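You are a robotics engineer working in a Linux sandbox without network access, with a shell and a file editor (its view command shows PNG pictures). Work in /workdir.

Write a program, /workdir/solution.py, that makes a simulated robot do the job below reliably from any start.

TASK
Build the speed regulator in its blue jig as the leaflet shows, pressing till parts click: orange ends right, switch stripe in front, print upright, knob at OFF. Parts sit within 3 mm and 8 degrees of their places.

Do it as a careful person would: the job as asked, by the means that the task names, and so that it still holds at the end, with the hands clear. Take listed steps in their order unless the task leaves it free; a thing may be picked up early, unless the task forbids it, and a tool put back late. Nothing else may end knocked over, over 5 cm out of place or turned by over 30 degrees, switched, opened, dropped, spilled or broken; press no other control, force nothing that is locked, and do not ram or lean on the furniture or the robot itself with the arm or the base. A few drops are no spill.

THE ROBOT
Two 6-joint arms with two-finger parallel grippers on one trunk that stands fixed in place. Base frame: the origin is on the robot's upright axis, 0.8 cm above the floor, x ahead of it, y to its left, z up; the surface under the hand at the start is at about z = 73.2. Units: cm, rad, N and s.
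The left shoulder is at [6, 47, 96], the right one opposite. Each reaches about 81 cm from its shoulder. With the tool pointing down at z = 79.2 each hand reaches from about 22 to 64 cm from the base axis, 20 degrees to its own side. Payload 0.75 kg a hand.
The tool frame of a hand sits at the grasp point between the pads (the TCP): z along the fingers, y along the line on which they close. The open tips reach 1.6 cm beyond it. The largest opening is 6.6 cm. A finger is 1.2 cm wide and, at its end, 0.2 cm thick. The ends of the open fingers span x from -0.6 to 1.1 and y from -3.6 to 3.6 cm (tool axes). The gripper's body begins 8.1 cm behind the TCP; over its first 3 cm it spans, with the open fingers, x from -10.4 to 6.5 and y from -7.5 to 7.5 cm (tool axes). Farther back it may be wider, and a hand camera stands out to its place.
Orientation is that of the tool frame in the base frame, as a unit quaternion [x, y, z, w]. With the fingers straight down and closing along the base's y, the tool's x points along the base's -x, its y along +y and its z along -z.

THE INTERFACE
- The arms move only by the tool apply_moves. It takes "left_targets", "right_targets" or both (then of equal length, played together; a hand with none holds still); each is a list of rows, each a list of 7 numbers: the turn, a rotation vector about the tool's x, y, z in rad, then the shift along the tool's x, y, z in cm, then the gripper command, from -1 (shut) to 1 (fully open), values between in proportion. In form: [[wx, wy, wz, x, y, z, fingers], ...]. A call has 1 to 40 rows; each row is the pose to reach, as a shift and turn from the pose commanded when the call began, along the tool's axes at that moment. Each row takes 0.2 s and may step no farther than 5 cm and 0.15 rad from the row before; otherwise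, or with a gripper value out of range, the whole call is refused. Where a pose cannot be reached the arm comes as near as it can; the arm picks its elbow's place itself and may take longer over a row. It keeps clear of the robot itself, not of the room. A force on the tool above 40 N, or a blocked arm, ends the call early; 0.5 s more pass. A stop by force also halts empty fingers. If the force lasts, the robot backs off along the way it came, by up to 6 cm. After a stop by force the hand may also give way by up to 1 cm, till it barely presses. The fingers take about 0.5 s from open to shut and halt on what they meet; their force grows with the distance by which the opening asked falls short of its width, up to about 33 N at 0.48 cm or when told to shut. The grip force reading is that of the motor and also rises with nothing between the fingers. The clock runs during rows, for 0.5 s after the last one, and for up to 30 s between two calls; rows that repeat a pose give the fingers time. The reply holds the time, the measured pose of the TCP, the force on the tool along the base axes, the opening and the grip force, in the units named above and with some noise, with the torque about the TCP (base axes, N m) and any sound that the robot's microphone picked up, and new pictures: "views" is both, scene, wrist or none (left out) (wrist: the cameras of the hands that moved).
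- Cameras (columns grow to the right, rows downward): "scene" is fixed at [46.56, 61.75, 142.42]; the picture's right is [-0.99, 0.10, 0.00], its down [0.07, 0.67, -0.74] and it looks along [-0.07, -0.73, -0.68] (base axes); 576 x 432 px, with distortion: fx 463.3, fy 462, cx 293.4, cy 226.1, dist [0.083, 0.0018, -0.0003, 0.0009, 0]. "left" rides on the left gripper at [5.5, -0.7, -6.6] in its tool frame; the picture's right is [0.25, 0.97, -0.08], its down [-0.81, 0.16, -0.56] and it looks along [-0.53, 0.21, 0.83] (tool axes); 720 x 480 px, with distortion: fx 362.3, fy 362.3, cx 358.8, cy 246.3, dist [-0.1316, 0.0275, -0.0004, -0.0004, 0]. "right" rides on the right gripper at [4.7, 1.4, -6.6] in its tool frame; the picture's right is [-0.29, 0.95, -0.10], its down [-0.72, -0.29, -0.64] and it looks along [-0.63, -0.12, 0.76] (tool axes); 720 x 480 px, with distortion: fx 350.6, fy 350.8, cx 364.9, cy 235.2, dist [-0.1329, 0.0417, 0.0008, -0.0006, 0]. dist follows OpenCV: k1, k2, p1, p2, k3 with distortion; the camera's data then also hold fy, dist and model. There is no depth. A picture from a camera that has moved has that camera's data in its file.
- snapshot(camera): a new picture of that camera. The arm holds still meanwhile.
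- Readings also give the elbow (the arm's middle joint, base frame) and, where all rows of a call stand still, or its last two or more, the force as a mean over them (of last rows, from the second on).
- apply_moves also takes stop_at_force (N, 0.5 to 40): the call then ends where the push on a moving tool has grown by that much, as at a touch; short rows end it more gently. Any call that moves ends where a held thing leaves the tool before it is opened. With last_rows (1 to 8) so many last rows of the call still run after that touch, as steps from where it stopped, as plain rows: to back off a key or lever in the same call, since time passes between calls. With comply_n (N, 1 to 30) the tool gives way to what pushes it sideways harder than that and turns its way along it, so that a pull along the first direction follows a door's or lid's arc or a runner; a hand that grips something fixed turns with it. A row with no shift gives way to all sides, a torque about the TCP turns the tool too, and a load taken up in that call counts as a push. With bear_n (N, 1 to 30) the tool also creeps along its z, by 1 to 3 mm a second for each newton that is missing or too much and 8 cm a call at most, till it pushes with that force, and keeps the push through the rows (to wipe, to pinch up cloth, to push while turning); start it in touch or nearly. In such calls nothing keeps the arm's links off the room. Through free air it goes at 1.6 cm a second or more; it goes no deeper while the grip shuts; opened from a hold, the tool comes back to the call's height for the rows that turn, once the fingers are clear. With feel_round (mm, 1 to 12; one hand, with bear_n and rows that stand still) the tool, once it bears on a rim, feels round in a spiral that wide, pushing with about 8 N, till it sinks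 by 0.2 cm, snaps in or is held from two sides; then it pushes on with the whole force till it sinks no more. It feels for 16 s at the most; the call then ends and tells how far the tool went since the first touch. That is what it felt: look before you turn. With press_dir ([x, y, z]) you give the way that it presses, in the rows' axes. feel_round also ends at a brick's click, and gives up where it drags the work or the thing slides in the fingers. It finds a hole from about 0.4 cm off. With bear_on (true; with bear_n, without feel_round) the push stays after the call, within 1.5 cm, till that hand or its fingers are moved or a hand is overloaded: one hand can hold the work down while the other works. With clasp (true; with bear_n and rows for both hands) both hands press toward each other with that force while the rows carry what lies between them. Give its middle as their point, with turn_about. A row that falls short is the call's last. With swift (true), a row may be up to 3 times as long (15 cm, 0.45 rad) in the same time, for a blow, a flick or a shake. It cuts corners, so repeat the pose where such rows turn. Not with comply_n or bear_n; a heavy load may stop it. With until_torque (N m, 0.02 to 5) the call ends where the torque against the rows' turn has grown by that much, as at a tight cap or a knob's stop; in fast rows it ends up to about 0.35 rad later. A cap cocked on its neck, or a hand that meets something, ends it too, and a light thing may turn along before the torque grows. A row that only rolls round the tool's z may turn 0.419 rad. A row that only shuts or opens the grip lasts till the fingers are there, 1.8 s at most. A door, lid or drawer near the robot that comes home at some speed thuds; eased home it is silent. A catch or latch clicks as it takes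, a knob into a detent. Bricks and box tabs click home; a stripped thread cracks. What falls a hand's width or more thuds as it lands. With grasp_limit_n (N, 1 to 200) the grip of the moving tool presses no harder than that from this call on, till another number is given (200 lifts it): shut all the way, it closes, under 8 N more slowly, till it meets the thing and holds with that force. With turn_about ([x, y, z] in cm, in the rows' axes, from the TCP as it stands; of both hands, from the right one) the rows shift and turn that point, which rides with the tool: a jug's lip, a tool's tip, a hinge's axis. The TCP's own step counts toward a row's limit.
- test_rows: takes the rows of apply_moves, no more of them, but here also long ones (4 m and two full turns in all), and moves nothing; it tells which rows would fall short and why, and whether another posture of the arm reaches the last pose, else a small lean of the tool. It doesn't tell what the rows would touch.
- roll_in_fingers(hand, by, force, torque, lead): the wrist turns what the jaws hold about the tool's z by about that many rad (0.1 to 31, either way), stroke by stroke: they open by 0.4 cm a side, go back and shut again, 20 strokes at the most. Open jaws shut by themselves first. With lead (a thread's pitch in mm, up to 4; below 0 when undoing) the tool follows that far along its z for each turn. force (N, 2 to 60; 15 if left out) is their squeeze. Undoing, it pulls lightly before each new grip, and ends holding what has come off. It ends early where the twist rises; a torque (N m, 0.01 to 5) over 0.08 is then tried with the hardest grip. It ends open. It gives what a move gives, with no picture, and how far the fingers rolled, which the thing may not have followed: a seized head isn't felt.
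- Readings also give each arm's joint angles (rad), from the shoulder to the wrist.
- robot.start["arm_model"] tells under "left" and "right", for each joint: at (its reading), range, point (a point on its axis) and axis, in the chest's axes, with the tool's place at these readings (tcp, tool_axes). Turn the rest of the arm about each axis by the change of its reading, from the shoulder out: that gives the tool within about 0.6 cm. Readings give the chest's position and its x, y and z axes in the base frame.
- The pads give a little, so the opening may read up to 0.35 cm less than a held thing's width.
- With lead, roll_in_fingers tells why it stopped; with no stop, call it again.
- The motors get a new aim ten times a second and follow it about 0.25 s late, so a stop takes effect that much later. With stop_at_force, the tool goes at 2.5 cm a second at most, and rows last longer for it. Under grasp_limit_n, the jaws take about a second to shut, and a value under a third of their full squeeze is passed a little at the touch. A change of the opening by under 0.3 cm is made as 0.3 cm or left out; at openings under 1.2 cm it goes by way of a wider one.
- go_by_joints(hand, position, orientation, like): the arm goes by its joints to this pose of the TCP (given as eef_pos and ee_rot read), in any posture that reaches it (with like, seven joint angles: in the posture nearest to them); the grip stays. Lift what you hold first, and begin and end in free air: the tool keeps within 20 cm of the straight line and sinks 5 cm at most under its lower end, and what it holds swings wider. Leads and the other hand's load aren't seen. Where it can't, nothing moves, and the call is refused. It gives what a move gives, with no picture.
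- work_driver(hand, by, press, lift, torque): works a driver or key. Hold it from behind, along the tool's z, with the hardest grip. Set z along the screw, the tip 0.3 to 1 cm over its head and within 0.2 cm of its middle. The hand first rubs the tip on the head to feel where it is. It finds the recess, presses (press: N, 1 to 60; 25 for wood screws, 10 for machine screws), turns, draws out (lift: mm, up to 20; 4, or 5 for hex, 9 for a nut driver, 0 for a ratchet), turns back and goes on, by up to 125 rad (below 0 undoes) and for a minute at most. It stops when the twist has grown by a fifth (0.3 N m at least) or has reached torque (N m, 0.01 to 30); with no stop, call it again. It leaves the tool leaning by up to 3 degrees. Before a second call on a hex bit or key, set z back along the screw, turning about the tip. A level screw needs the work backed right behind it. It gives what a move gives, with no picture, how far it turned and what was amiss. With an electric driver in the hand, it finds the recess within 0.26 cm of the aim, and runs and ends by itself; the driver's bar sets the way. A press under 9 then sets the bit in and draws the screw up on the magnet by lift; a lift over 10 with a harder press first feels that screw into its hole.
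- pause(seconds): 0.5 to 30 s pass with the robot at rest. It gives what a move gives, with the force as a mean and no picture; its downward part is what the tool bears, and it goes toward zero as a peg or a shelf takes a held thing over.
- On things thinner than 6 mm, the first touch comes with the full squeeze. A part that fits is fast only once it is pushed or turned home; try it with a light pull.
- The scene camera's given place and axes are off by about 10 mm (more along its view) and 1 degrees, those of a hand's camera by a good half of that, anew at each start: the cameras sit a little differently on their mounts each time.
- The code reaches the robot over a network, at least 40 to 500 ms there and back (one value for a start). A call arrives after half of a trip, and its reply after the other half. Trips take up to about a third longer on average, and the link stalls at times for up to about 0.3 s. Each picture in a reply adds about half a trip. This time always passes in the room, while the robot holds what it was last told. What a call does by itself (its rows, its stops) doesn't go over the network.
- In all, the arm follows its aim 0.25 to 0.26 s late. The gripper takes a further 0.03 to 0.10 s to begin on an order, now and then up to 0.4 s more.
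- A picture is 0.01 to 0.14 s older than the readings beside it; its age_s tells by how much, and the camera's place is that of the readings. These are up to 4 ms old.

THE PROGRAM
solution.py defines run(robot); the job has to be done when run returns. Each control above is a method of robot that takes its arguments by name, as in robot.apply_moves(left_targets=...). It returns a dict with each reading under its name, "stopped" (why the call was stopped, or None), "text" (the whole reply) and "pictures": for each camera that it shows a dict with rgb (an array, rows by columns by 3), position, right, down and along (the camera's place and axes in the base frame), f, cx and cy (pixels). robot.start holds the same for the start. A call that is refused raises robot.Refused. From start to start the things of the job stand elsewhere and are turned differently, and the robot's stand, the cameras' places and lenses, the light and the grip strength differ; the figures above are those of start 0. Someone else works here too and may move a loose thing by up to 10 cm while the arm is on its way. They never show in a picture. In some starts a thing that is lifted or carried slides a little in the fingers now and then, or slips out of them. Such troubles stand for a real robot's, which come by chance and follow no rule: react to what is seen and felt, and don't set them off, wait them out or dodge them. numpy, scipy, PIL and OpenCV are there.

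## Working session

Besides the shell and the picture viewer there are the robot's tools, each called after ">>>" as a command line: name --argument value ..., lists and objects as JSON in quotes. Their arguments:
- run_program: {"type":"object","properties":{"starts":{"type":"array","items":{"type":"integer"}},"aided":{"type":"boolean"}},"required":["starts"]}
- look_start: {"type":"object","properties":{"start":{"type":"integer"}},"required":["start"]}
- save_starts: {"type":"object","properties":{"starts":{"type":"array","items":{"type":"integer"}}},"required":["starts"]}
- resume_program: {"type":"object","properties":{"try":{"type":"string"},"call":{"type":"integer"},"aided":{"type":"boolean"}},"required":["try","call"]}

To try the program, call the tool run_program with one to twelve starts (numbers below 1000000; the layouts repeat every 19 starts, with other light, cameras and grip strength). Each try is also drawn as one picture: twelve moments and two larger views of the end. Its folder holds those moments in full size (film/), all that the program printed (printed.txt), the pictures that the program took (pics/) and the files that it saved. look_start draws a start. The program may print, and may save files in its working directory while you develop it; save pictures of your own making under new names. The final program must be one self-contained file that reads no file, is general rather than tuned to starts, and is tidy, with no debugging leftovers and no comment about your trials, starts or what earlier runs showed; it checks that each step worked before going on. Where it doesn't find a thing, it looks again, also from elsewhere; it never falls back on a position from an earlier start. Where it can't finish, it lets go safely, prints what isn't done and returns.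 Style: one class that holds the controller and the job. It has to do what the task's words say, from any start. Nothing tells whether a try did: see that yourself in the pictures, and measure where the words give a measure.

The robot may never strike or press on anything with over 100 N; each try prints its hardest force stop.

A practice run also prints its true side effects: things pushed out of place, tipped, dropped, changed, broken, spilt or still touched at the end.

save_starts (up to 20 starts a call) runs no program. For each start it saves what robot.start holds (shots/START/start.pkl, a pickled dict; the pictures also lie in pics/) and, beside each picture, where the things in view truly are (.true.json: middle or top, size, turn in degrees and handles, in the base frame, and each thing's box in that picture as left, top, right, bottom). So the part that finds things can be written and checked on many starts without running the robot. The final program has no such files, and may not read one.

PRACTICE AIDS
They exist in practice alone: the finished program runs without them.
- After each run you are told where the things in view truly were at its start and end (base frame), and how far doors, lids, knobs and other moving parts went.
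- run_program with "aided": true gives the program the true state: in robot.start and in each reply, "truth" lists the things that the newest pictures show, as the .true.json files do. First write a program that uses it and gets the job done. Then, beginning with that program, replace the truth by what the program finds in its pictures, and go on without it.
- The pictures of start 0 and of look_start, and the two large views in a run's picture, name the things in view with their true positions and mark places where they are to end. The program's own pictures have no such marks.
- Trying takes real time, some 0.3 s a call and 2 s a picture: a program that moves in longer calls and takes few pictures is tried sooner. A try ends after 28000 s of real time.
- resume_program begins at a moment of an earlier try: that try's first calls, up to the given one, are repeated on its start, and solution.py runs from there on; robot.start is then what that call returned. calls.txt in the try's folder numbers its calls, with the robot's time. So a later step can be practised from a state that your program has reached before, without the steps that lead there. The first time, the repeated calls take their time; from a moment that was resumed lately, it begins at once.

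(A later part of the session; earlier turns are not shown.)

```bash
cd /workdir && ls runs | tail -14; d=$(ls -d runs/025*215*); awk '$1>=78 && $1<=230' $d/trace.txt | grep -v '\.track' | cut -c1-190
```

```text
024_start210
024_start211
025_start212
025_start213
025_start214
025_start215
025_start216
025_start217
025_start218
025_start219
025_start220
025_start221
025_start222
025_start223
78     grip tipz 0.60  F [-5 -7 2] w 2.08
79   load 0.76 [.0 -.0 .0][-.00 .01 .00] -> [.0 -.0 -.0][-.00 .01 -.00] 
82   load 0.83 [.1 .0 -.0][.00 .01 .01] -> [.1 .0 -.0][-.00 .00 .00] 
84   descend x2  [.00 .03 .21]
85   load 0.80 [.1 .1 -.0][.00 .00 .01] -> [.1 .1 -.0][.00 .00 .01] 
85   track backpl True 0.73 0.24 0.09 [.1 -.0 -.2][.12 -.00 .04]
86     nudge [.5 .3 -.2][-.09 .11 1.12] [.08 .02 -.32] F [2 0 1] w 2.08
87     nudge [-.0 -.1 -.2][.07 -.04 .33] [-.15 -.15 -.76] F [-5 -5 1] w 2.08
88     nudge [.2 .1 -.2][.00 .06 .10] [.11 .07 -.25] F [0 0 1] w 2.08
89     nudge [.2 .3 -.2][-.06 .09 -.01] [.03 .05 -.12] F [-2 -2 2] w 2.08
92   press False 8/-.01 15/-.03 20/-.03 [.1 .2 -.2][-.09 .15 -.04] [-4 -4 19]
94     grip [.1 .1 .1][-.02 .15 .19]  F [-3 -3 0] w 3.08
97   track board True 0.74 0.62 0.87 [-.5 -.0 .2][.02 -.12 .00]
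97  CHECK board None False [-.4 .3 -.0][-.07 .01 -.03]
97 PLAN yellow capacitor at[40.25 -11.11 .76] up[.00 -.00 1.00] z[-.00 .00] yaw 57 right cost 4.9 w 2.0 lean 4 stop [28 2] up[.00 -.00 1.00]
99   track yellow True 0.83 0.88 1.00 [-.1 -.2 .6][.09 -.01 -.13]
101   track yellow True 0.67 0.89 1.00 [-.0 -.1 .4][.04 -.03 -.12]
103   descend x2  [-.04 -.09 -.16]
104     nudge tipz 0.63 [-.04 -.02 -.22] F [0 -1 1] w 3.38
105     grip tipz 0.59  F [-2 -3 2] w 1.88
106   load 0.60 [-.0 .0 -.0][.01 .02 -.03] -> [.0 .1 -.0][-.00 .01 -.01] 
109   load [.0 .0 .8]
110   descend x1  [.16 .08 .04]
111   load [.0 .0 .9]
112     nudge z 0.51 [.01 -.02 -.33] F [1 0 2] w 1.88
113     nudge z 0.09 [.00 -.10 -.42] F [1 2 1] w 1.88
114     nudge z -0.04 [-.01 .00 -.13] F [-1 -0 9] w 1.88
116     grip z -0.04  F [0 0 0] w 3.38
117 PLAN yellow capacitor at[28.22 2.47 .76] up[.00 -.00 1.00] z[.00 -.00] yaw 90 left cost 2.5 w 2.0 lean 16 seat
120   track backpl None 0.86 0.76 0.05 [-.0 -.4 .3][-.02 -.03 .04]
120   track yellow True 0.75 0.88 1.00 [-3.7 .5 1.0][-.13 -.14 -.21]
122   track yellow True 0.54 0.87 1.00 [.0 .3 -.5][-.03 .04 -.04]
123   descend x1  [.02 .00 .03]
124     nudge tipz 0.65 [-.06 .18 -.50] F [-0 0 1] w 3.35
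125     grip tipz 0.63  F [-1 -0 4] w 1.88
126   load 0.54 [-.1 .3 -.3][-.02 .01 -.03] -> [-.0 .1 -.1][-.01 .00 -.00] 
129   load [.0 .0 .9]
137   descend x8  [.01 -.07 -.00]
138   load [.0 .0 .9]
139     nudge [.0 .1 -.0][.03 -.08 .30] [-.09 .05 -.45] F [2 -2 1] w 1.88
140     nudge [.3 -.4 .1][.18 .00 .11] [.07 -.16 -.19] F [4 -3 5] w 1.88
141    !! None {'heard': 'snap'} w 1.88
141   press True 10/-.13 [.1 -.4 -.2][.21 -.06 -.02] [-3 2 10]
143     grip [.2 -.5 -.4][.40 -.19 -.16]  F [6 -4 -0] w 2.88
146   track backpl True 0.69 0.43 0.14 [.4 -.0 -.3][.11 -.04 .01]
146   track board None 0.45 0.30 0.43 [-.2 -.1 .5][.06 -.03 -.01]
146   track yellow True 0.60 0.63 1.00 [2.6 -2.6 -.1][.16 .12 .46]
146  CHECK yellow capacitor None True [1.2 -2.0 -.1][.25 .03 .04]
146 PLAN yellow capacitor at[52.93 5.86 2.70] up[.04 .02 1.00] z[-.02 .04] yaw -94 left cost 2.7 w 2.0 lean 18 seat
148   track board None 0.34 0.36 0.67 [-.2 .2 .6][.06 .03 .03]
148   track yellow True 0.49 0.59 0.99 [.8 -.2 -.1][.03 -.02 -.08]
150   track board True 0.80 0.53 0.40 [-.2 -.0 .5][.20 -.05 -.02]
150   track yellow True 0.47 0.60 1.00 [-.2 1.0 .1][.09 .04 .26]
151   descend x1  [-.07 .05 -.23]
152     nudge tip[.25 -.08 .70] [-.04 .05 -.27] F [-5 3 2] w 3.38
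153     grip tip[.27 -.05 .70]  F [-1 1 1] w 1.88
154   load 0.31 [.0 .0 -.1][-.03 .03 -.04] -> [.0 .0 -.1][-.02 .01 -.01] 
156   load [.0 .0 .9]
156   track board None 0.25 0.22 0.32 [-.0 .2 .6][-.01 -.01 .04]
158   descend x2  [.01 .02 .21]
159   load [.0 .0 .9]
159   track board None 0.27 0.30 0.28 [-.2 .1 1.0][-.07 .03 .17]
160     nudge [.4 -.2 .1][.06 .09 .96] [.07 -.08 -.00] F [-0 0 5] w 1.88
163   load [.0 .0 .9]
163   track backpl None 0.35 -0.11 0.09 [-.2 .9 -.1][.03 -.07 .13]
163   track board None 0.21 0.17 0.36 [.0 .5 1.0][-.03 -.02 .06]
171   descend x8  [-.09 -.03 -.33]
172   load [.0 .0 .9]
173     nudge [-.3 -.0 -.1][.04 -.06 .13] [.01 -.01 -.28] F [1 -1 2] w 1.88
174     nudge [-.2 -.0 -.2][.06 -.05 .06] [.01 -.02 -.07] F [-1 0 4] w 1.88
175   press False 15/-.02 [.0 -.2 -.3][.10 -.02 .04] [3 -2 15]
179   press False 18/.01 20/.01 26/.01 32/-.08 [.1 .1 -.5][.11 -.01 -.03] [2 -1 32]
181     grip [.1 -.1 -.7][.24 .13 .04]  F [-6 5 0] w 2.88
184   track board True 0.73 0.45 0.33 [-.3 -.1 .3][.11 .07 -.00]
184   track yellow True 0.72 0.73 0.96 [-.5 -.2 .1][.00 .05 .00]
184  CHECK yellow capacitor None False [-.1 -.0 -.5][.06 .02 -.04]
184 PUSH yellow capacitor left lean 15
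187   track board True 0.72 0.66 0.91 [-.0 -.1 .2][.11 .07 -.07]
187   track yellow True 0.67 0.73 0.98 [.5 3.1 .4][-.07 .06 .02]
188     grip tip[.11 .32 3.62]  F [7 -6 -2] w 0.0
193   descend x5  [.01 -.09 .12]
194     nudge tip[.20 .45 2.00] [.02 .01 -.44] F [2 -2 2] w 0.0
195     nudge tip[.21 .37 1.60] [-.09 -.00 -.40] F [-0 1 2] w 0.0
201    !! stopped in row 3 (left hand): the force on the tool passed its limit at 40 N (the readings are from after the stop); the commanded pose is now the measured one {} w 0.0
201   press False 14/-.05 20/-.05 27/-.05 31/-.05 35/-.04 4/-.01 tip[.26 .35 1.59] [-3 3 1]
205   track board True 0.74 0.65 0.94 [-.2 -.2 .3][.14 -.01 -.05]
205   track yellow True 0.59 0.71 1.00 [-1.1 -1.0 -.1][.08 -.06 .01]
205  CHECK yellow capacitor None False [-.1 2.5 -.6][-.07 -.00 -.10]
205 PUSH yellow capacitor left lean 15
207   track yellow True 0.57 0.75 0.99 [2.0 .8 1.3][.02 .07 .22]
208     grip tip[.10 .45 3.65]  F [-7 6 -0] w 0.0
213   descend x5  [.12 .03 .20]
214     nudge tip[.14 .42 2.03] [-.12 -.05 -.48] F [0 0 0] w 0.0
215     nudge tip[.18 .41 1.67] [-.01 -.04 -.36] F [1 -0 0] w 0.0
220    !! stopped in row 3 (left hand): the force on the tool passed its limit at 40 N (the readings are from after the stop); the commanded pose is now the measured one {} w 0.0
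220   press False 15/-.09 15/-.09 23/-.10 28/-.11 4/-.07 tip[.09 .38 1.60] [-3 3 -0]
224   track yellow True 0.60 0.80 0.99 [2.1 .1 .4][.01 -.01 .13]
224  CHECK yellow capacitor None False [1.8 2.8 -.4][-.09 .05 -.04]
224 PLAN red capacitor at[43.23 -16.07 .86] up[-.00 -.00 1.00] z[-.00 .00] yaw 121 right cost 5.6 w 0.9 lean 4 stop [28 2] up[-.00 .00 1.00]
227   track backpl None 0.79 0.70 0.03 [.0 .0 .1][-.02 -.00 .01]
227   track red ca True 0.83 0.85 1.00 [.1 -.2 -.7][-.03 -.05 -.10]
229   track red ca True 0.73 0.86 1.00 [.2 -.2 -.2][-.01 -.04 -.13]
```

```bash
cd /workdir && d=runs/025_start218; awk '$1>=225 && $1<=350' $d/trace.txt | grep -v '\.track' | cut -c1-170
```

```text
226   track blue c True 0.91 0.89 1.00 [.7 -.1 -.2][.05 -.07 -.05]
226  find blue c False 0.14 
226   marks False [.0 .0 .0 -1.0] 
229   track blue c True 0.94 0.84 1.00 [-.5 .3 .2][.08 .13 -.08]
229  find blue c False 0.00 
229   marks False [-1.0 .0 -1.0 .0] turned
229   track blue c True 0.94 0.86 1.00 [.2 .8 -.0][-.03 .18 -.09]
229   track blue c True 0.91 0.89 1.00 [.2 .4 1.1][.03 .11 .04]
231   track blue c True 0.87 0.83 1.00 [-.1 -.1 .1][.11 .04 -.12]
231  find blue c False 0.75 
231  EXAMINED at[42.09 -2.17 .55] up[-1.00 .00 .00] z[-.99 -.12] yaw -173 TRUE[42.1 -2.2 .4] yaw -173.0 tilt 90
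231 PLAN blue capacitor at[42.09 -2.17 .55] up[-1.00 .00 .00] z[-.99 -.12] yaw -173 left cost 9.1 w 2.0 lean -40 stop [31 30] up[-.17 -.00 .99]
234   track blue c True 0.84 0.81 1.00 [-.2 .4 .2][.05 -.02 -.11]
236   track blue c True 0.73 0.82 1.00 [-.1 -.4 .2][.08 -.03 -.09]
237   descend x1  [.03 -.07 .09]
238     nudge tipz 0.40 [-.09 .07 -.56] F [-3 5 2] w 3.38
239     grip tipz 0.39  F [-4 6 1] w 1.89
240   load 0.80 [.0 -.1 -.2][-.02 .00 -.07] -> [-.0 .1 -.1][-.03 .00 -.02] 
243   load [.0 .0 .6]
244   descend x1  [-.20 .20 -.02]
245   load [.0 .0 .6]
246     nudge z 0.52 [-.05 .02 -.35] F [-3 2 2] w 1.89
247     nudge z 0.19 [.06 -.06 -.33] F [-2 2 0] w 1.89
248     nudge z 0.12 [.04 -.02 -.07] F [-3 2 8] w 1.89
250     grip z 0.18  F [-1 0 -0] w 3.38
253   track backpl True 0.78 0.69 0.48 [-.1 .1 .1][.12 .08 -.02]
253   track blue c True 0.85 0.80 1.00 [-2.1 .1 1.3][-.24 .10 .01]
253  find blue c False 0.68 
253  EXAMINED at[30.78 29.85 .96] up[-.00 -.00 1.00] z[-.00 -.00] yaw 151 TRUE[30.6 29.8 .8] yaw 150.0 tilt 0
253 PLAN blue capacitor at[30.78 29.85 .96] up[-.00 -.00 1.00] z[-.00 -.00] yaw 151 left cost 2.0 w 2.0 lean 12 seat
255   track blue c True 0.88 0.74 1.00 [.3 -.3 -1.9][.01 .03 -.07]
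257   track blue c True 0.62 0.71 1.00 [.3 -.1 -.6][-.00 -.00 -.11]
259   descend x2  [.09 .02 -.00]
260     nudge tipz 0.73 [-.08 .04 -.40] F [-0 0 1] w 3.38
261     grip tipz 0.71  F [-0 -1 1] w 1.89
262   load 0.49 [-.1 .4 -.1][-.04 -.01 -.01] -> [-.0 .2 -.0][-.03 -.00 .00] 
265   load [.0 .0 .9]
268   descend x3  [-.05 -.03 -.15]
269   load [.0 .0 .8]
270     nudge [-.2 .3 .1][-.14 -.14 .07] [-.11 .14 -.54] F [-3 4 1] w 1.89
271     nudge [-.0 -.0 .2][-.05 -.01 .06] [.14 -.07 -.01] F [-4 4 8] w 1.89
273    !! None {'heard': 'snap'} w 1.89
273   press True 16/-.07 18/-.13 [.1 -.3 .3][-.00 .06 -.07] [2 -2 18]
275     grip [.0 -.3 .5][-.02 .05 -.05]  F [-2 1 0] w 2.88
278   track blue c True 0.70 0.63 0.99 [-2.2 -1.1 .3][.02 .20 -.15]
278  CHECK blue capacitor None True [-1.7 -.6 .5][.00 .26 -.12]
278 PLAN blue capacitor at[49.51 2.44 2.75] up[.01 -.03 1.00] z[.03 .01] yaw -82 left cost 2.5 w 2.0 lean 12 seat
280   track blue c True 0.50 0.53 1.00 [-1.3 4.8 .5][-.09 .04 .26]
282   track blue c True 0.70 0.52 0.99 [-.5 .1 .4][.00 .01 .00]
284   descend x2  [-.11 .04 -.23]
285     nudge tip[-.05 .16 .69] [.03 .06 -.14] F [-4 2 1] w 3.38
286     grip tip[.06 .15 .59]  F [1 -1 9] w 1.89
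287   load 0.34 [.5 .1 .0][-.02 -.03 .03] -> [.1 .1 -.0][-.02 -.01 .01] 
289   load [.0 .0 1.0]
289   track backpl None 0.46 0.33 0.22 [-.3 -.2 .2][.02 .04 .01]
289   track board None 0.11 -0.07 0.48 [-.0 -.2 .7][.07 .01 .02]
297   descend x8  [.01 -.05 .17]
298   load [.0 .0 1.0]
298   track backpl None 0.50 0.37 0.22 [.1 -.5 .2][-.08 -.03 -.02]
298   track board None 0.20 -0.05 0.48 [-.0 .3 .3][-.05 .08 .07]
299     nudge [-.1 -.3 .0][.01 .03 .43] [.02 .04 -.49] F [0 -0 1] w 1.89
300     nudge [-.2 -.4 .0][.00 .03 .11] [.00 .01 -.32] F [1 -0 1] w 1.89
301     nudge [-.2 -.4 -.2][-.02 .02 -.12] [-.01 .02 -.23] F [-2 3 2] w 1.89
306   press False 16/-.02 15/-.03 26/-.04 29/-.05 32/-.05 [.2 -.6 .2][.08 .16 -.17] [4 -4 32]
308     grip [.2 -.8 .1][.01 .12 -.16]  F [3 -3 -0] w 2.88
311  CHECK blue capacitor None False [.2 -.6 .2][.08 .15 -.17]
311 PUSH blue capacitor left lean 10
314   track blue c True 0.50 0.58 0.98 [.2 -1.5 .5][-.05 -.09 .11]
315     grip tip[.34 .45 3.95]  F [-1 1 1] w 0.0
317   descend x2  [-.07 -.03 -.07]
318     nudge tip[.34 .24 2.17] [.01 -.01 -.44] F [1 -2 1] w 0.0
319     nudge tip[.34 .27 1.99] [.03 .01 -.18] F [-0 -1 3] w 0.0
324    !! stopped in row 3 (left hand): the force on the tool passed its limit at 43 N (the readings are from after the stop); the commanded pose is now the measured one 
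324   press False 11/-.03 16/-.05 19/-.05 26/-.05 3/.03 tip[.35 .28 2.02] [-2 2 -0]
328   track blue c True 0.71 0.67 0.98 [.1 .4 -.0][-.01 .05 .05]
328  CHECK blue capacitor None False [1.0 -1.3 .4][.04 .04 -.10]
328 PUSH blue capacitor left lean 10
330   track blue c True 0.56 0.59 0.97 [-.3 .5 -.0][-.04 .01 .01]
331     grip tip[.45 .23 4.02]  F [-6 5 1] w 0.0
334   descend x3  [.09 .02 .02]
335     nudge tip[.29 .38 2.30] [-.02 .01 -.40] F [1 -2 0] w 0.0
336     nudge tip[.28 .40 2.01] [.02 .01 -.29] F [-1 2 2] w 0.0
342   press False 9/-.04 19/-.04 19/-.04 24/-.05 33/-.06 38/-.07 tip[.28 .45 1.94] [4 -4 38]
346   track blue c True 0.53 0.65 0.98 [.1 .5 .3][.03 .05 .03]
346  CHECK blue capacitor None False [1.0 -.9 .4][.03 .03 -.08]
346 PLAN switch at[41.16 -16.34 2.00] up[.00 -.00 1.00] z[.00 .00] yaw -96 right cost 4.4 w 2.0 lean 4 stop [28 -2] up[.00 -.00 1.00]
349   track switch True 0.70 0.65 1.00 [.3 .3 -.4][-.02 .03 -.02]
```

```bash
cd /workdir && d=runs/025_start223; awk '$1>=150 && $1<=340' $d/trace.txt | grep -v '\.track' | grep -v nudge | cut -c1-170
```

```text
150   descend x2 BLOCKED [.26 .29 1.16]
151   SLID 0.59 [-.1 50.4 -.1][-.69 .02 .30] -> [-.0 50.1 -.2][-.69 .02 .38] [4.2 -1.4 .2]
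151   track board None 0.02 -5.42 0.14 [-.3 -.3 .1][-.00 -.02 -.12]
153     grip z 2.34  F [-2 1 4] w 3.38
154 PLAN yellow capacitor at[38.40 -7.29 .76] up[-.76 .00 .64] z[-.66 .38] yaw 150 right cost 8.4 w 2.0 lean -12 stop [31 -30] up[-.17 .00 .99]
156   track board None 0.08 -5.17 0.17 [-.2 .3 -.2][-.01 -.07 -.14]
156   track yellow True 0.50 0.62 1.00 [2.7 -1.0 -.4][-.29 -.11 -.18]
156   marks False [.0 .0 .0 .0] 
158   track yellow True 0.46 0.68 1.00 [3.1 -2.0 .6][.03 -.00 .18]
158   marks False [-.5 .0 .0 .0] turned
160   track yellow None 0.30 0.52 1.00 [-2.8 -.3 1.5][-.02 -.04 -.25]
160  find yellow False 0.00 
160  EXAMINED lost TRUE[38.1 -7.0 1.1] yaw -31.0 tilt 0
162   track board None 0.04 -4.62 0.19 [-.3 -.3 -.1][.10 -.02 -.14]
162  find yellow True 0.49 at[37.82 -7.52 2.00] up[-.00 .10 .99] z[.05 .09] yaw 148
164   track board False 0.10 -7.02 0.73 [-.4 .0 -.1][.04 -.04 -.17]
164   track yellow True 0.60 0.68 1.00 [1.5 5.6 -2.2][-.01 -.38 -.40]
164  find yellow True 0.47 at[38.50 -7.09 .76] up[-.00 .00 1.00] z[-.00 .00] yaw 149
164  EXAMINED at[38.50 -7.09 .76] up[-.00 .00 1.00] z[-.00 .00] yaw 149 TRUE[38.1 -7.0 1.1] yaw -31.0 tilt 0
164 PLAN yellow capacitor at[38.50 -7.09 .76] up[-.00 .00 1.00] z[-.00 .00] yaw 149 right cost 5.1 w 2.0 lean 36 seat
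166   track jig None 0.49 0.49 0.20 [.0 -.1 .0][.00 .01 -.00]
166   track board None 0.01 -3.27 0.14 [.0 .0 -.1][.00 .01 .02]
166   track yellow True 0.39 0.50 1.00 [.1 .1 .4][-.02 .03 -.01]
168   track jig None 0.35 0.78 0.05 [-.0 -.0 .3][-.03 .00 .03]
168   track yellow True 0.41 0.44 1.00 [-.1 -.0 .2][.02 .00 .03]
169   descend x1  [.08 .09 -.01]
171     grip tipz 0.92  F [0 -1 2] w 1.89
172   SLID 0.13 [-.0 -.0 -.0][.00 .00 .00] -> [.0 .0 .0][.00 .00 .00] 
174    !! stopped in row 5 (right hand): the held thing left the tool; the commanded pose is now the measured one {} w 0.0
175   DROPPED yellow capacitor
177   track board None 0.03 -4.55 0.19 [-.3 -.4 -.1][.07 -.04 -.14]
177  find yellow True 0.51 at[38.84 -7.95 1.98] up[-.02 .10 .99] z[.04 .09] yaw 147
179   track board False 0.03 -7.80 0.82 [-.0 -.0 .2][.01 -.01 .03]
179   track yellow True 0.57 0.67 1.00 [1.2 4.5 -1.4][-.03 -.38 -.37]
179  find yellow True 0.45 at[39.55 -7.53 .76] up[-.00 .00 1.00] z[-.00 .00] yaw 148
179  EXAMINED at[39.55 -7.53 .76] up[-.00 .00 1.00] z[-.00 .00] yaw 148 TRUE[39.1 -7.4 1.1] yaw -31.0 tilt 0
179 PLAN yellow capacitor at[39.55 -7.53 .76] up[-.00 .00 1.00] z[-.00 .00] yaw 148 right cost 5.1 w 2.0 lean 36 seat
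181   track board None 0.05 -4.00 0.27 [-.2 -.4 .1][.07 -.05 -.12]
181   track yellow None 0.34 0.50 1.00 [.0 .0 -.2][-.02 .02 .02]
181   marks True [.0 .0 .0 1.0] turned
181  find yellow True 0.48 at[39.09 -7.79 3.15] up[.04 -.09 1.00] z[-.01 -.10] yaw 149
183   track board False 0.02 -7.62 0.81 [.1 .1 .1][-.00 .02 .06]
183   track yellow True 0.61 0.64 1.00 [4.8 1.1 -.4][-.23 -.16 -2.23]
183  find yellow False 0.40 
185   track yellow True 0.38 0.67 1.00 [.1 -1.0 -.7][-.09 -.19 -.24]
185  find yellow False 0.39 
185  EXAMINED at[39.39 -7.48 .77] up[.00 -.00 1.00] z[.00 -.00] yaw 149 TRUE[39.1 -7.4 1.1] yaw -31.0 tilt 0
185 PLAN yellow capacitor at[39.39 -7.48 .77] up[.00 -.00 1.00] z[.00 -.00] yaw 149 right cost 6.3 w 2.0 lean 36 seat
187   track board None 0.04 -3.76 0.19 [-.2 -.3 .1][.07 -.04 -.11]
187   track yellow True 0.48 0.56 1.00 [-.0 -.6 -.3][.05 -.02 .02]
189   track jig None 0.31 0.70 0.07 [-.0 -.1 .4][-.02 .02 .03]
189   track backpl None 0.86 0.73 0.02 [-.1 .0 -.0][-.01 -.01 .01]
189   track yellow None 0.19 0.47 1.00 [-.0 .0 -.5][.06 -.02 .03]
189  find yellow False 0.40 
191   track board False 0.09 -5.50 0.79 [-.4 -.2 -.2][.03 -.05 -.15]
191  find yellow False 0.39 
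193   track board False 0.12 -5.26 0.86 [-.2 -.0 -.1][.09 -.08 -.11]
193  find yellow False 0.37 
195  find yellow False 0.34 
197   track board False 0.10 -6.49 0.88 [-.2 -.1 -.1][.06 -.08 -.12]
197   marks False [.0 .0 .0 .0] 
197  find yellow True 0.46 at[39.53 -7.56 .76] up[-.00 .00 1.00] z[-.00 .00] yaw 148
199   track board False 0.07 -8.25 0.66 [-.9 -.6 .2][.02 -.04 -.15]
199   track yellow True 0.56 0.63 1.00 [-.2 .0 .1][.07 -.06 .06]
199  find yellow False 0.36 
199  EXAMINED at[39.53 -7.49 .76] up[-.00 -.00 1.00] z[-.00 -.00] yaw 148 TRUE[39.1 -7.4 1.1] yaw -31.0 tilt 0
199 PLAN yellow capacitor at[39.53 -7.49 .76] up[-.00 -.00 1.00] z[-.00 -.00] yaw 148 right cost 7.4 w 0.7 lean 4 stop [28 -22] up[-.00 -.00 1.00]
201   track board None 0.06 -4.94 0.31 [-.3 -.3 -.1][.07 -.04 -.14]
201   track yellow True 0.52 0.66 1.00 [.0 -.1 .3][.04 .01 .02]
203   track yellow True 0.47 0.63 1.00 [.1 .1 .4][.05 .08 .09]
205   descend x2  [.02 .01 -.05]
207     grip tipz 0.74  F [-1 -1 2] w 0.58
208   SLID 0.25 [-.6 -.0 .1][-.01 -.07 .02] -> [.0 .0 .0][.00 .00 .00] 
211   load [.0 .0 .9]
212   descend x1  [.22 -.01 -.00]
213   load [.0 .0 .9]
218     grip z -0.13  F [2 1 -0] w 2.08
219 PLAN yellow capacitor at[28.30 -22.55 .76] up[-.00 -.00 1.00] z[-.00 .00] yaw 90 right cost 5.0 w 2.0 lean 36 seat
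221   track yellow True 0.53 0.60 1.00 [3.9 -2.3 -.8][.08 .13 .15]
223   track yellow True 0.45 0.41 1.00 [-.1 .0 .1][.14 -.03 .03]
226   descend x3  [.02 .07 .05]
228     grip tipz 0.87  F [-2 -2 3] w 1.88
229   load 0.45 [.0 -1.3 .2][-.02 -.00 .01] -> [.0 -.4 .1][-.02 -.00 .01] 
233   load [.0 .0 .9]
233   track backpl None 0.35 0.25 0.13 [.3 -.3 -.4][.02 -.04 .09]
233   track board False 0.09 -0.99 0.53 [.1 -.2 -.3][.04 -.04 .17]
237   descend x4  [.05 .00 .08]
238   load [.0 .0 .9]
238   track board None 0.27 -0.03 0.50 [-.1 .3 .2][-.03 -.10 .39]
242   load [.0 .0 .9]
242   track backpl None 0.27 0.20 0.12 [-.4 -.1 .1][-.09 .00 .05]
242   track board False 0.08 -1.10 0.58 [.0 .1 -.6][-.07 .02 -.06]
244   descend x2  [.01 -.02 .07]
245   load [.0 .0 .9]
245   track backpl None 0.48 0.26 0.09 [.4 .8 -.3][.01 -.04 -.00]
245   track board False 0.19 -0.08 0.50 [.4 -.1 .3][.03 -.04 .29]
250   press False 12/-.01 13/-.01 15/-.01 16/-.02 [.0 .4 -.1][-.06 .11 .72] [-3 -2 15]
253   load [.0 .0 .9]
253   track backpl None 0.49 0.21 0.12 [.1 .2 -.1][.00 -.02 -.00]
253   track board False 0.11 -1.00 0.56 [-.0 .4 -.5][.16 -.02 .06]
256   descend x3  [.05 .03 .11]
257   load [.0 .0 .9]
257   track board None 0.30 0.05 0.49 [-.3 -.2 .3][-.05 -.09 .50]
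261   press False 12/-.01 13/-.01 16/-.01 [.1 .2 -.1][-.06 .10 .73] [-2 -2 16]
264   load [.0 .0 .9]
264   track backpl None 0.26 0.20 0.10 [.2 -.0 -.1][.01 .01 -.01]
264   track board False 0.09 -0.97 0.60 [-.1 .2 -.0][.07 -.01 .05]
265   descend x1  [.04 -.00 -.02]
266   load [.0 .0 .9]
266   track board None 0.31 0.05 0.49 [-.2 -.3 .4][-.06 .06 .42]
270   load [.0 .0 .9]
270   track backpl None 0.44 0.23 0.12 [.0 -.1 .1][.01 -.01 .02]
270   track board False 0.09 -1.13 0.58 [-.1 -.0 .4][.08 .00 -.07]
272   descend x2  [.04 .03 .06]
273   load [.0 .0 .9]
273   track board False 0.18 -0.24 0.53 [-.1 .2 -.1][-.02 -.14 .00]
276   press False 8/-.01 16/-.03 [.1 .4 -.3][-.12 .00 .71] [1 1 16]
279   load [.0 .0 .9]
279   track backpl None 0.16 0.17 0.09 [-.3 .0 .1][-.01 .03 .02]
279   track board False 0.11 -0.98 0.63 [.2 .4 -.2][.03 .10 .01]
282   descend x3  [.03 .00 -.17]
283   load [.0 .0 .9]
288   press False 12/-.00 10/-.00 16/-.00 [.0 .0 -.1][.05 .05 -.18] [-5 -2 14]
292   press False 19/-.00 26/-.01 29/-.05 31/-.08 [.3 -.1 .0][.09 .07 -.26] [2 3 31]
294     grip [.2 -.0 -.1][.13 .06 -.29]  F [0 1 0] w 2.88
297   track yellow True 0.66 0.66 0.96 [-.3 -1.6 -.8][-.10 -.18 .03]
297  CHECK yellow capacitor None False [.4 -.8 -.2][-.02 -.04 -.24]
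297 PUSH yellow capacitor right lean 30
300   track yellow True 0.91 0.61 0.98 [.2 -.2 -.4][-.07 -.01 -.00]
301     grip tip[-.16 .33 3.39]  F [-1 -1 1] w 0.0
305   descend x4  [-.01 .03 .25]
315   press False 11/-.03 19/-.06 26/-.07 31/-.08 36/-.06 32/-.08 37/-.08 39/-.08 tip[-.14 .39 1.64] [6 6 38]
319   track yellow True 0.66 0.62 0.98 [-1.1 -.1 -.4][-.01 .08 .08]
319  CHECK yellow capacitor None False [-1.0 -.8 -.1][-.03 -.03 -.15]
319 PUSH yellow capacitor right lean 30
321   track yellow None 0.23 0.60 1.00 [-.7 .2 .6][-.04 .06 .15]
322     grip tip[-.06 -.01 3.69]  F [-2 -3 1] w 0.0
323   descend x1  [.04 -.02 -.15]
332    !! stopped in row 3 (right hand): the force on the tool passed its limit at 43 N (the readings are from after the stop); the commanded pose is now the measured one
332   press False 14/-.05 18/-.05 22/-.05 28/-.04 31/-.04 37/-.05 6/.08 tip[-.16 .51 1.79] [-4 -5 -0]
336   track yellow True 0.69 0.62 0.98 [-.7 -.3 -.2][-.04 .05 -.04]
336  CHECK yellow capacitor None False [-1.5 -.8 .1][-.01 -.04 -.10]
336 PLAN red capacitor at[58.78 -35.22 .86] up[-.00 -.00 1.00] z[-.00 .00] yaw 116 right cost 3.9 w 2.0 lean 28 seat
339   track red ca True 0.61 0.85 1.00 [.1 .2 -.5][-.03 -.01 -.12]
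```

```bash
cd /workdir && d=runs/025_start223; awk '$1>=20 && $1<=154' $d/trace.txt | grep -v '\.track' | cut -c1-170; ls $d | head -30
```

```text
22  .find jig True 0.72 at[55.22 -4.83 .85] up[.00 .00 1.00] z[.00 .00] yaw -101
22  .find cover True 0.69 at[59.71 -24.47 1.20] up[.00 .00 1.00] z[-.00 .00] yaw -102
22  .find backpl True 0.58 at[66.41 11.15 1.97] up[.00 .00 1.00] z[.00 -.00] yaw 61
22  .find board True 0.47 at[56.31 17.58 .95] up[-.00 -.00 1.00] z[-.00 .00] yaw 124
22  .find red ca True 0.84 at[58.84 -35.25 .86] up[-.00 -.00 1.00] z[-.00 .00] yaw 116
22  .find yellow True 0.78 at[38.08 -10.69 .76] up[-.00 -.00 1.00] z[-.00 .00] yaw 115
22  .find blue c True 0.78 at[45.27 -12.93 .96] up[-.00 -.00 1.00] z[-.00 .00] yaw 104
22  .find knob True 0.70 at[35.17 -22.08 .86] up[-.00 .00 1.00] z[.00 -.00] yaw -17
22  .find switch True 0.36 at[51.68 -22.47 2.00] up[.00 -.00 1.00] z[-.00 .00] yaw -57
22 survey level 74.79 jig [-.0 -.0 -101.4][55.34 -4.95 74.79] leaflet [81.17 -20.19 -1.70]
22 PLAN backplate at[66.44 11.10 1.97] up[.00 .00 1.00] z[.00 -.00] yaw 61 left cost 9.5 w 0.6 lean 32 stop [33 8] up[-.00 .00 1.00]
25   track backpl True 0.77 0.86 0.72 [-.2 -.1 -.0][-.05 .03 .05]
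27   track backpl True 0.72 0.86 0.72 [-.1 .1 -.1][-.03 .05 .06]
28   descend x1  [.03 -.08 .06]
29     nudge tipz 2.13 [.00 -.05 -.33] F [0 -1 2] w 2.0
30     grip tipz 2.08  F [-4 3 3] w 0.51
31   load 0.67 [.0 -3.8 .1][.04 -.01 .21] -> [-.1 -3.7 .1][.05 -.01 .19] 
35   load 0.67 [11.1 1.3 -1.8][-.15 -.21 .05] -> [11.1 1.3 -1.8][-.11 -.22 -.05] 
36   descend x1  [-.00 -.11 .30]
37   load 0.71 [2.0 -.2 .5][-.04 .14 -.11] -> [1.6 .3 .4][-.03 .14 -.10] 
38     nudge z 0.72 [-.01 .03 -.18] F [-6 5 8] w 0.15
39     nudge z 0.71 [.02 -.06 -.03] F [-8 7 13] w 0.15
41     grip z 0.71  F [1 -0 0] w 2.05
42 PLAN backplate at[33.00 7.39 .78] up[-.00 -.00 1.00] z[-.00 -.00] yaw -90 right cost 3.4 w 5.6 lean 24 seat
45   track backpl True 0.85 0.90 1.00 [-.3 .3 .4][.05 -.08 .03]
47   track backpl True 0.74 0.88 0.88 [.3 -.3 .1][.02 -.01 .05]
48   descend x1  [.05 .11 .00]
49     nudge tipz 0.72 [.07 .14 -.09] F [-1 -2 2] w 6.6
50     grip tipz 0.76  F [-2 -3 3] w 5.48
51   load 0.69 [.2 -.8 -.2][.12 .00 -.03] -> [.2 -.8 -.1][.11 .00 -.01] 
54   load 0.67 [.1 -.0 .0][.00 -.00 -.02] -> [.1 -.0 .0][.00 .00 -.00] 
57   descend x3  [-.03 -.01 .00]
58   load 0.65 [-.0 -.1 .0][-.00 -.00 -.01] -> [-.0 -.0 .0][-.00 -.00 -.00] 
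59     nudge [-.5 -.2 .1][.14 -.06 .51] [-.07 -.10 -.55] F [-4 -2 1] w 5.48
60     nudge [-.3 .0 .1][.04 -.03 .15] [.05 .09 -.36] F [-4 -2 2] w 5.48
61     nudge [-.2 .1 .1][-.03 .04 .02] [.08 .05 -.14] F [-4 -2 4] w 5.48
64   press False 11/-.03 12/-.06 17/-.07 [.0 .3 .1][-.09 .09 -.05] [-4 -2 16]
66     grip [.2 .5 -.0][-.13 .15 -.04]  F [4 3 0] w 6.48
69   track backpl True 0.66 0.89 0.88 [-.0 -.3 -.1][.02 -.03 .07]
69  CHECK backplate None False [.0 .1 .0][-.06 .05 .02]
69 PLAN board at[56.23 17.62 .95] up[-.00 -.00 1.00] z[-.00 .00] yaw 124 left cost 4.6 w 2.2 lean 4 stop [32 -2] up[.00 -.00 1.00]
72   track backpl True 0.69 0.84 0.45 [.1 .0 .2][.06 .11 .01]
72   track board True 0.67 0.75 1.00 [-.1 -.2 -.4][.02 .01 .11]
74   track board True 0.74 0.79 1.00 [-.1 -.2 -.1][.02 -.06 .04]
76   descend x2  [-.04 -.02 -.06]
77     nudge tipz 0.66 [-.02 -.01 -.32] F [1 -1 2] w 3.59
78     grip tipz 0.64  F [0 -1 3] w 2.08
79   load 0.67 [-.1 -.1 .5][.02 -.03 .07] -> [-.1 .0 .4][-.02 -.03 .03] 
82   load 0.62 [-.2 -.0 .1][.04 .00 .05] -> [-.1 .0 .0][.00 -.00 .01] 
83   descend x1  [.10 -.00 -.05]
84   load 0.62 [-.1 -.0 .1][.04 .00 .04] -> [-.1 -.0 .0][.01 .00 .01] 
85     nudge z 0.54 [.01 .02 -.26] F [2 -1 2] w 2.08
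86     nudge z 0.29 [-.00 .00 -.25] F [-0 -1 0] w 2.08
87     nudge z 0.05 [-.02 -.03 -.24] F [0 -1 5] w 2.08
89     grip z 0.05  F [-3 2 0] w 3.58
90 PLAN board at[32.02 -2.52 .95] up[.00 -.00 1.00] z[-.00 .00] yaw 120 right cost 2.2 w 2.2 lean 12 seat
93   track board True 0.74 0.58 0.67 [-.4 -.1 -.2][.07 .00 -.02]
95   track board True 0.79 0.63 0.35 [-.0 -.2 .0][.01 -.03 -.02]
96   descend x1  [.08 -.08 -.14]
97     nudge tipz 0.53 [-.05 -.15 -.43] F [0 2 1] w 3.58
98     grip tipz 0.49  F [-1 -0 5] w 2.09
99   load 0.76 [-1.0 -.1 .8][.01 -.07 -.00] -> [-.7 -.0 .7][.00 -.06 .00] 
102   load 0.78 [.6 -2.1 -.7][.04 .07 -.16] -> [.6 -1.6 -.8][.03 .07 -.12] 
106   descend x4  [-.02 .07 .05]
107   load 0.73 [.0 -.4 .0][-.00 -.00 -.03] -> [.0 -.3 -.0][-.00 .00 -.02] 
108     nudge [.2 .1 -.0][-.10 .07 .90] [.11 .01 -.36] F [1 1 1] w 2.08
109     nudge [.2 .1 .0][-.06 .03 .43] [-.05 -.03 -.46] F [-1 1 1] w 2.08
110     nudge [.1 .2 .1][-.09 .04 -.02] [.02 .02 -.45] F [-2 -2 2] w 2.08
113   press False 12/-.03 13/-.03 20/-.05 [-.0 .1 .0][-.07 .07 -.07] [2 1 20]
115     grip [-.0 .2 .1][-.05 .06 -.05]  F [3 2 -0] w 3.08
118   track board True 0.74 0.59 0.36 [-.4 -.6 .1][.01 -.04 .06]
118  CHECK board None False [-.4 -.5 .2][-.03 .03 -.04]
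118 PLAN yellow capacitor at[38.09 -10.65 .76] up[-.00 -.00 1.00] z[-.00 .00] yaw 115 right cost 4.7 w 2.0 lean 32 seat
120   track backpl True 0.77 0.68 0.30 [-.1 .0 -.0][-.09 .13 -.03]
120   track yellow True 0.68 0.70 1.00 [-.1 .1 .3][.03 -.00 -.04]
122   track yellow True 0.77 0.70 1.00 [-.0 .0 -.1][.01 -.02 -.04]
123   descend x1  [-.06 .06 .14]
124     nudge tipz 0.83 [.06 -.02 -.55] F [-3 -4 2] w 3.38
125     grip tipz 0.80  F [-3 -6 0] w 1.88
126   load 0.82 [.0 .0 .0][.03 .02 -.03] -> [.0 .0 .0][.02 .01 -.01] 
129   load [.0 .0 .9]
131    !! TESTDROP row 7 [-.5 .2 -.4][.05 .05 .40] w 1.88
131   descend x2 BLOCKED [.04 -.06 -.35]
133   SLID 0.63 [-.3 -13.0 -.3][.04 .04 -.44] -> [-.1 -13.0 -.2][.06 .03 -.36] [2.8 -4.2 .5]
133   track jig None 0.34 0.20 0.08 [-.1 -.0 -.0][-.02 .01 -.01]
135   descend x2  [-.05 .05 -.02]
136   SLID 0.81 [.2 -9.6 .3][.30 -.01 -.18] -> [.3 -9.5 .3][.36 -.00 -.09] [4.2 .7 .2]
136   track jig None 0.28 0.24 0.02 [.0 -.2 .0][.00 .01 .00]
137   descend x1  [-.06 .18 .06]
138   SLID 0.55 [-.1 -1.2 .1][.18 -.02 .41] -> [-.0 -.7 -.1][.16 -.02 .40] [4.2 -1.4 .2]
138   track jig None 0.36 0.52 0.02 [-.0 -.1 -.0][.01 .02 .03]
139     nudge z 1.09 [.19 .02 -.18] F [-1 1 3] w 1.88
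140     nudge z 1.10 [.13 .05 .02] F [-1 0 9] w 1.88
143   SLID 0.63 [-.1 -1.6 .2][.03 -.02 -.03] -> [-.1 -1.1 .1][.04 -.01 -.01] [4.2 -1.4 .2]
143   track board None 0.02 -4.66 0.48 [-.2 .1 -.1][-.00 -.01 -.05]
145   descend x2 BLOCKED [.10 .35 .75]
146   SLID 0.87 [-.2 -4.3 -.1][-.17 .03 -.49] -> [.1 -4.1 -.1][-.10 .04 -.43] [4.2 -1.4 .2]
146   track board None 0.06 -4.46 0.36 [-.1 -.1 .1][.11 -.01 -.20]
148   SLID 0.67 [.2 1.1 .1][.01 -.04 .13] -> [-.0 1.5 .1][.10 -.03 .20] [4.2 -2.1 .2]
148   track board None 0.03 -5.58 0.25 [-.3 -.2 .1][-.01 -.03 -.16]
150   descend x2 BLOCKED [.26 .29 1.16]
151   SLID 0.59 [-.1 50.4 -.1][-.69 .02 .30] -> [-.0 50.1 -.2][-.69 .02 .38] [4.2 -1.4 .2]
151   track board None 0.02 -5.42 0.14 [-.3 -.3 .1][-.00 -.02 -.12]
153     grip z 2.34  F [-2 1 4] w 3.38
154 PLAN yellow capacitor at[38.40 -7.29 .76] up[-.76 .00 .64] z[-.66 .38] yaw 150 right cost 8.4 w 2.0 lean -12 stop [31 -30] up[-.17 .00 .99]
calls.txt
film
film.png
log.pkl
pics
printed.txt
solution.py
state_118.pkl
state_154.pkl
state_158.pkl
state_160.pkl
state_162.pkl
state_164.pkl
state_175.pkl
state_177.pkl
state_179.pkl
state_181.pkl
state_185.pkl
state_189.pkl
state_197.pkl
state_199.pkl
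state_219.pkl
state_22.pkl
state_297.pkl
state_319.pkl
state_336.pkl
state_358.pkl
state_370.pkl
state_372.pkl
state_374.pkl
```

```bash
cd /workdir && export OMP_NUM_THREADS=1 OPENBLAS_NUM_THREADS=1; cat dev/pm.py; python3 dev/pm.py runs/025_start223 129 133 136 143 148 156 162 233 238; cat dev/tru.py
```

```text
"""pm.py RUN call... : montage of the program's pictures -> /tmp/m.png"""
import sys,glob,cv2,pickle,numpy as np
d=sorted(glob.glob('/workdir/runs/'+(sys.argv[1] if '_' in sys.argv[1] else '*_start'+sys.argv[1])))[-1]
ims=[]; want=[int(c) for c in sys.argv[2:]]
with open(d+'/log.pkl','rb') as f:
    for n in range(max(want)+1):
        r=pickle.load(f)[2]
        if n in want:
            for h,c in r['pictures'].items():
                im=cv2.resize(cv2.imdecode(c['rgb'],1)[...,::-1],(540,360)); im=(255*(im/255)**.8).astype('uint8'); cv2.putText(im,'%d %s'%(n,h),(5,18),0,.6,(0,255,255),2); ims.append(im)
if len(ims)%2: ims.append(0*ims[0])
cv2.imwrite('/tmp/m.png',np.vstack([np.hstack(ims[i:i+2]) for i in range(0,len(ims),2)]))
from eng2 import *
r,name=sys.argv[1:3]; R=list(map(int,sys.argv[3:])); L=logof(r); last=None
for a,b in zip(R[::2],R[1::2]):
  for n in range(a,min(b+1,len(L))):
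    s=[(t['centre'],t['yaw'],t['tilt'],t['foot_top_z'][0]) for t in L[n][2].get('truth',[]) if name in t['name']]
    if s!=last: print(n,L[n][0][:4],*s,L[n][2].get('heard') or '')
    last=sTraceback (most recent call last):
  File "/workdir/dev/pm.py", line 3, in <module>
    d=sorted(glob.glob('/workdir/runs/'+(sys.argv[1] if '_' in sys.argv[1] else '*_start'+sys.argv[1])))[-1]
      ~~~~~~~~~~~~~~~~~~~~~~~~~~~~~~~~~~~~~~~~~~~~~~~~~~~~~~~~~~~~~~~~~~~~~~~~~~~~~~~~~~~~~~~~~~~~~~~~~~^^^^
IndexError: list index out of range
```

View /tmp/m.png

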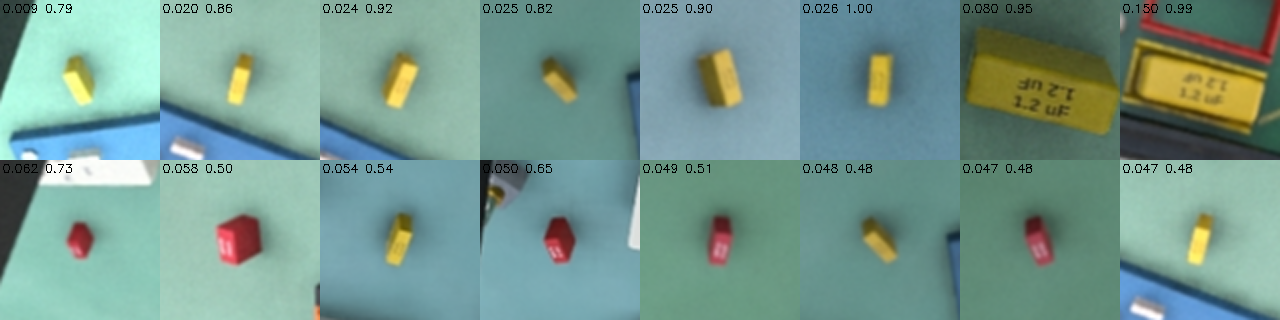

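```bash
cd /workdir && export OMP_NUM_THREADS=1 OPENBLAS_NUM_THREADS=1; python3 dev/pm.py 025_start223 129 133 136 143 156 162 233 238; cd dev; python3 tru.py 025_start223 board 118 340
```

```text
118 snap ([55.1, -4.7, 77.5], -101.0, 0, 76.6) 
131 appl ([55.0, -4.6, 77.5], -102.0, 0, 76.6) snap
132 appl ([47.0, -5.7, 77.4], -61.0, 1, 76.5) 
133 snap ([47.0, -5.7, 77.4], -60.0, 1, 76.5) 
134 appl ([47.2, -5.3, 77.0], -60.0, 7, 75.6) 
135 appl ([47.1, -5.7, 76.9], -60.0, 9, 75.2) 
137 appl ([47.0, -5.4, 77.0], -60.0, 8, 75.4) 
139 appl ([47.1, -5.4, 76.9], -60.0, 10, 75.2) 
140 appl ([47.2, -5.4, 76.9], -60.0, 9, 75.3) 
141 appl ([43.3, -3.7, 87.9], 97.0, 44, 83.8) 
142 appl ([39.7, -5.8, 77.5], 149.0, 8, 76.0) 
143 snap ([39.7, -5.8, 77.5], 150.0, 8, 76.0) 
144 appl ([39.6, -5.4, 77.2], 151.0, 7, 75.7) 
145 appl ([39.7, -5.4, 77.2], 151.0, 7, 75.8) 
147 appl ([34.7, -5.6, 78.1], 150.0, 3, 76.9) 
149 appl ([34.8, -5.5, 77.7], 151.0, 5, 76.4) 
150 appl ([34.9, -5.4, 77.7], 151.0, 5, 76.4) 
152 appl ([34.9, -5.3, 77.7], 151.0, 5, 76.4) 
153 appl ([34.9, -5.1, 75.8], 149.0, 0, 74.9) 
171 appl ([35.0, -4.8, 75.8], 149.0, 1, 74.9) 
173 appl ([35.0, -5.0, 77.1], 149.0, 0, 76.2) 
174 appl ([36.0, -5.5, 75.8], 149.0, 0, 74.9) 
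207 appl ([36.1, -5.7, 75.8], 148.0, 0, 74.9) 
209 appl ([36.2, -5.6, 77.3], 148.0, 1, 76.4) 
210 appl ([27.6, -18.8, 77.9], 90.0, 0, 76.9) 
212 appl ([28.0, -18.8, 76.7], 90.0, 1, 75.7) 
214 appl ([28.0, -18.8, 76.3], 90.0, 0, 75.4) 
215 appl ([28.0, -18.8, 76.0], 90.0, 1, 75.1) 
216 appl ([28.0, -18.8, 75.8], 90.0, 0, 74.9) 
230 appl ([27.9, -19.0, 77.3], 90.0, 0, 76.3) 
231 appl ([51.0, -8.8, 81.4], -63.0, 18, 79.0) 
232 appl ([54.8, -4.7, 79.2], -101.0, 1, 78.3) 
234 appl ([55.3, -4.5, 78.7], -101.0, 1, 77.7) 
235 appl ([55.3, -4.6, 78.5], -101.0, 1, 77.6) 
236 appl ([55.0, -4.7, 78.4], -101.0, 0, 77.5) 
237 appl ([55.2, -4.6, 78.5], -101.0, 1, 77.5) 
238 snap ([55.1, -4.6, 78.5], -101.0, 1, 77.5) 
239 appl ([55.2, -4.6, 78.4], -101.0, 1, 77.4) 
241 appl ([55.2, -4.7, 79.7], -101.0, 1, 78.7) 
243 appl ([55.2, -4.5, 78.7], -101.0, 1, 77.7) 
244 appl ([55.1, -4.7, 78.4], -101.0, 1, 77.5) 
246 appl ([55.2, -4.6, 78.3], -101.0, 1, 77.4) 
247 appl ([55.2, -4.6, 78.3], -101.0, 1, 77.3) 
251 appl ([55.2, -4.5, 78.3], -101.0, 1, 77.3) 
252 appl ([55.1, -4.7, 79.3], -101.0, 1, 78.3) 
254 appl ([55.3, -4.5, 79.0], -101.0, 2, 78.0) 
255 appl ([55.2, -4.5, 78.5], -101.0, 1, 77.5) 
256 appl ([55.1, -4.6, 78.5], -101.0, 1, 77.5) 
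258 appl ([55.2, -4.6, 78.3], -101.0, 1, 77.3) 
259 appl ([55.2, -4.6, 78.3], -101.0, 2, 77.3) 
260 appl ([55.2, -4.6, 78.3], -101.0, 1, 77.3) 
263 appl ([55.2, -4.5, 79.8], -101.0, 1, 78.8) 
265 appl ([55.3, -4.6, 78.4], -101.0, 1, 77.4) 
269 appl ([55.2, -4.8, 79.4], -101.0, 1, 78.5) 
271 appl ([55.1, -4.3, 78.9], -101.0, 2, 77.8) 
272 appl ([55.0, -4.6, 78.4], -101.0, 1, 77.5) 
274 appl ([55.1, -4.5, 78.3], -101.0, 1, 77.4) 
275 appl ([55.1, -4.5, 78.3], -101.0, 1, 77.3) 
276 appl ([55.1, -4.5, 78.3], -101.0, 2, 77.3) 
277 appl ([55.2, -4.5, 78.5], -102.0, 1, 77.4) 
278 appl ([55.4, -4.5, 80.5], -102.0, 2, 79.4) 
280 appl ([54.9, -4.6, 78.4], -101.0, 1, 77.4) 
281 appl ([55.1, -4.8, 78.1], -101.0, 1, 77.2) 
282 appl ([55.1, -4.7, 78.2], -101.0, 1, 77.2) 
283 snap ([55.0, -4.8, 78.0], -101.0, 1, 77.0) 
284 appl ([55.0, -4.8, 77.5], -101.0, 0, 76.6) 
285 appl ([55.0, -4.7, 77.5], -101.0, 0, 76.6) 
286 appl ([55.1, -4.7, 77.5], -101.0, 0, 76.6) 
294 appl ([55.0, -4.7, 77.5], -102.0, 0, 76.6) 
295 appl ([54.9, -4.7, 77.5], -102.0, 0, 76.6) 
307 appl ([55.0, -4.7, 77.5], -102.0, 0, 76.6) 
310 appl ([55.0, -4.6, 77.5], -102.0, 0, 76.6) 
312 appl ([55.0, -4.7, 77.5], -102.0, 0, 76.6) 
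325 appl ([55.0, -4.6, 77.5], -103.0, 0, 76.6) 
329 appl ([55.0, -4.7, 77.5], -103.0, 0, 76.6) 
331 appl ([55.0, -4.7, 77.5], -102.0, 0, 76.6) 
334 appl ([55.0, -4.7, 77.5], -103.0, 0, 76.6) 
```

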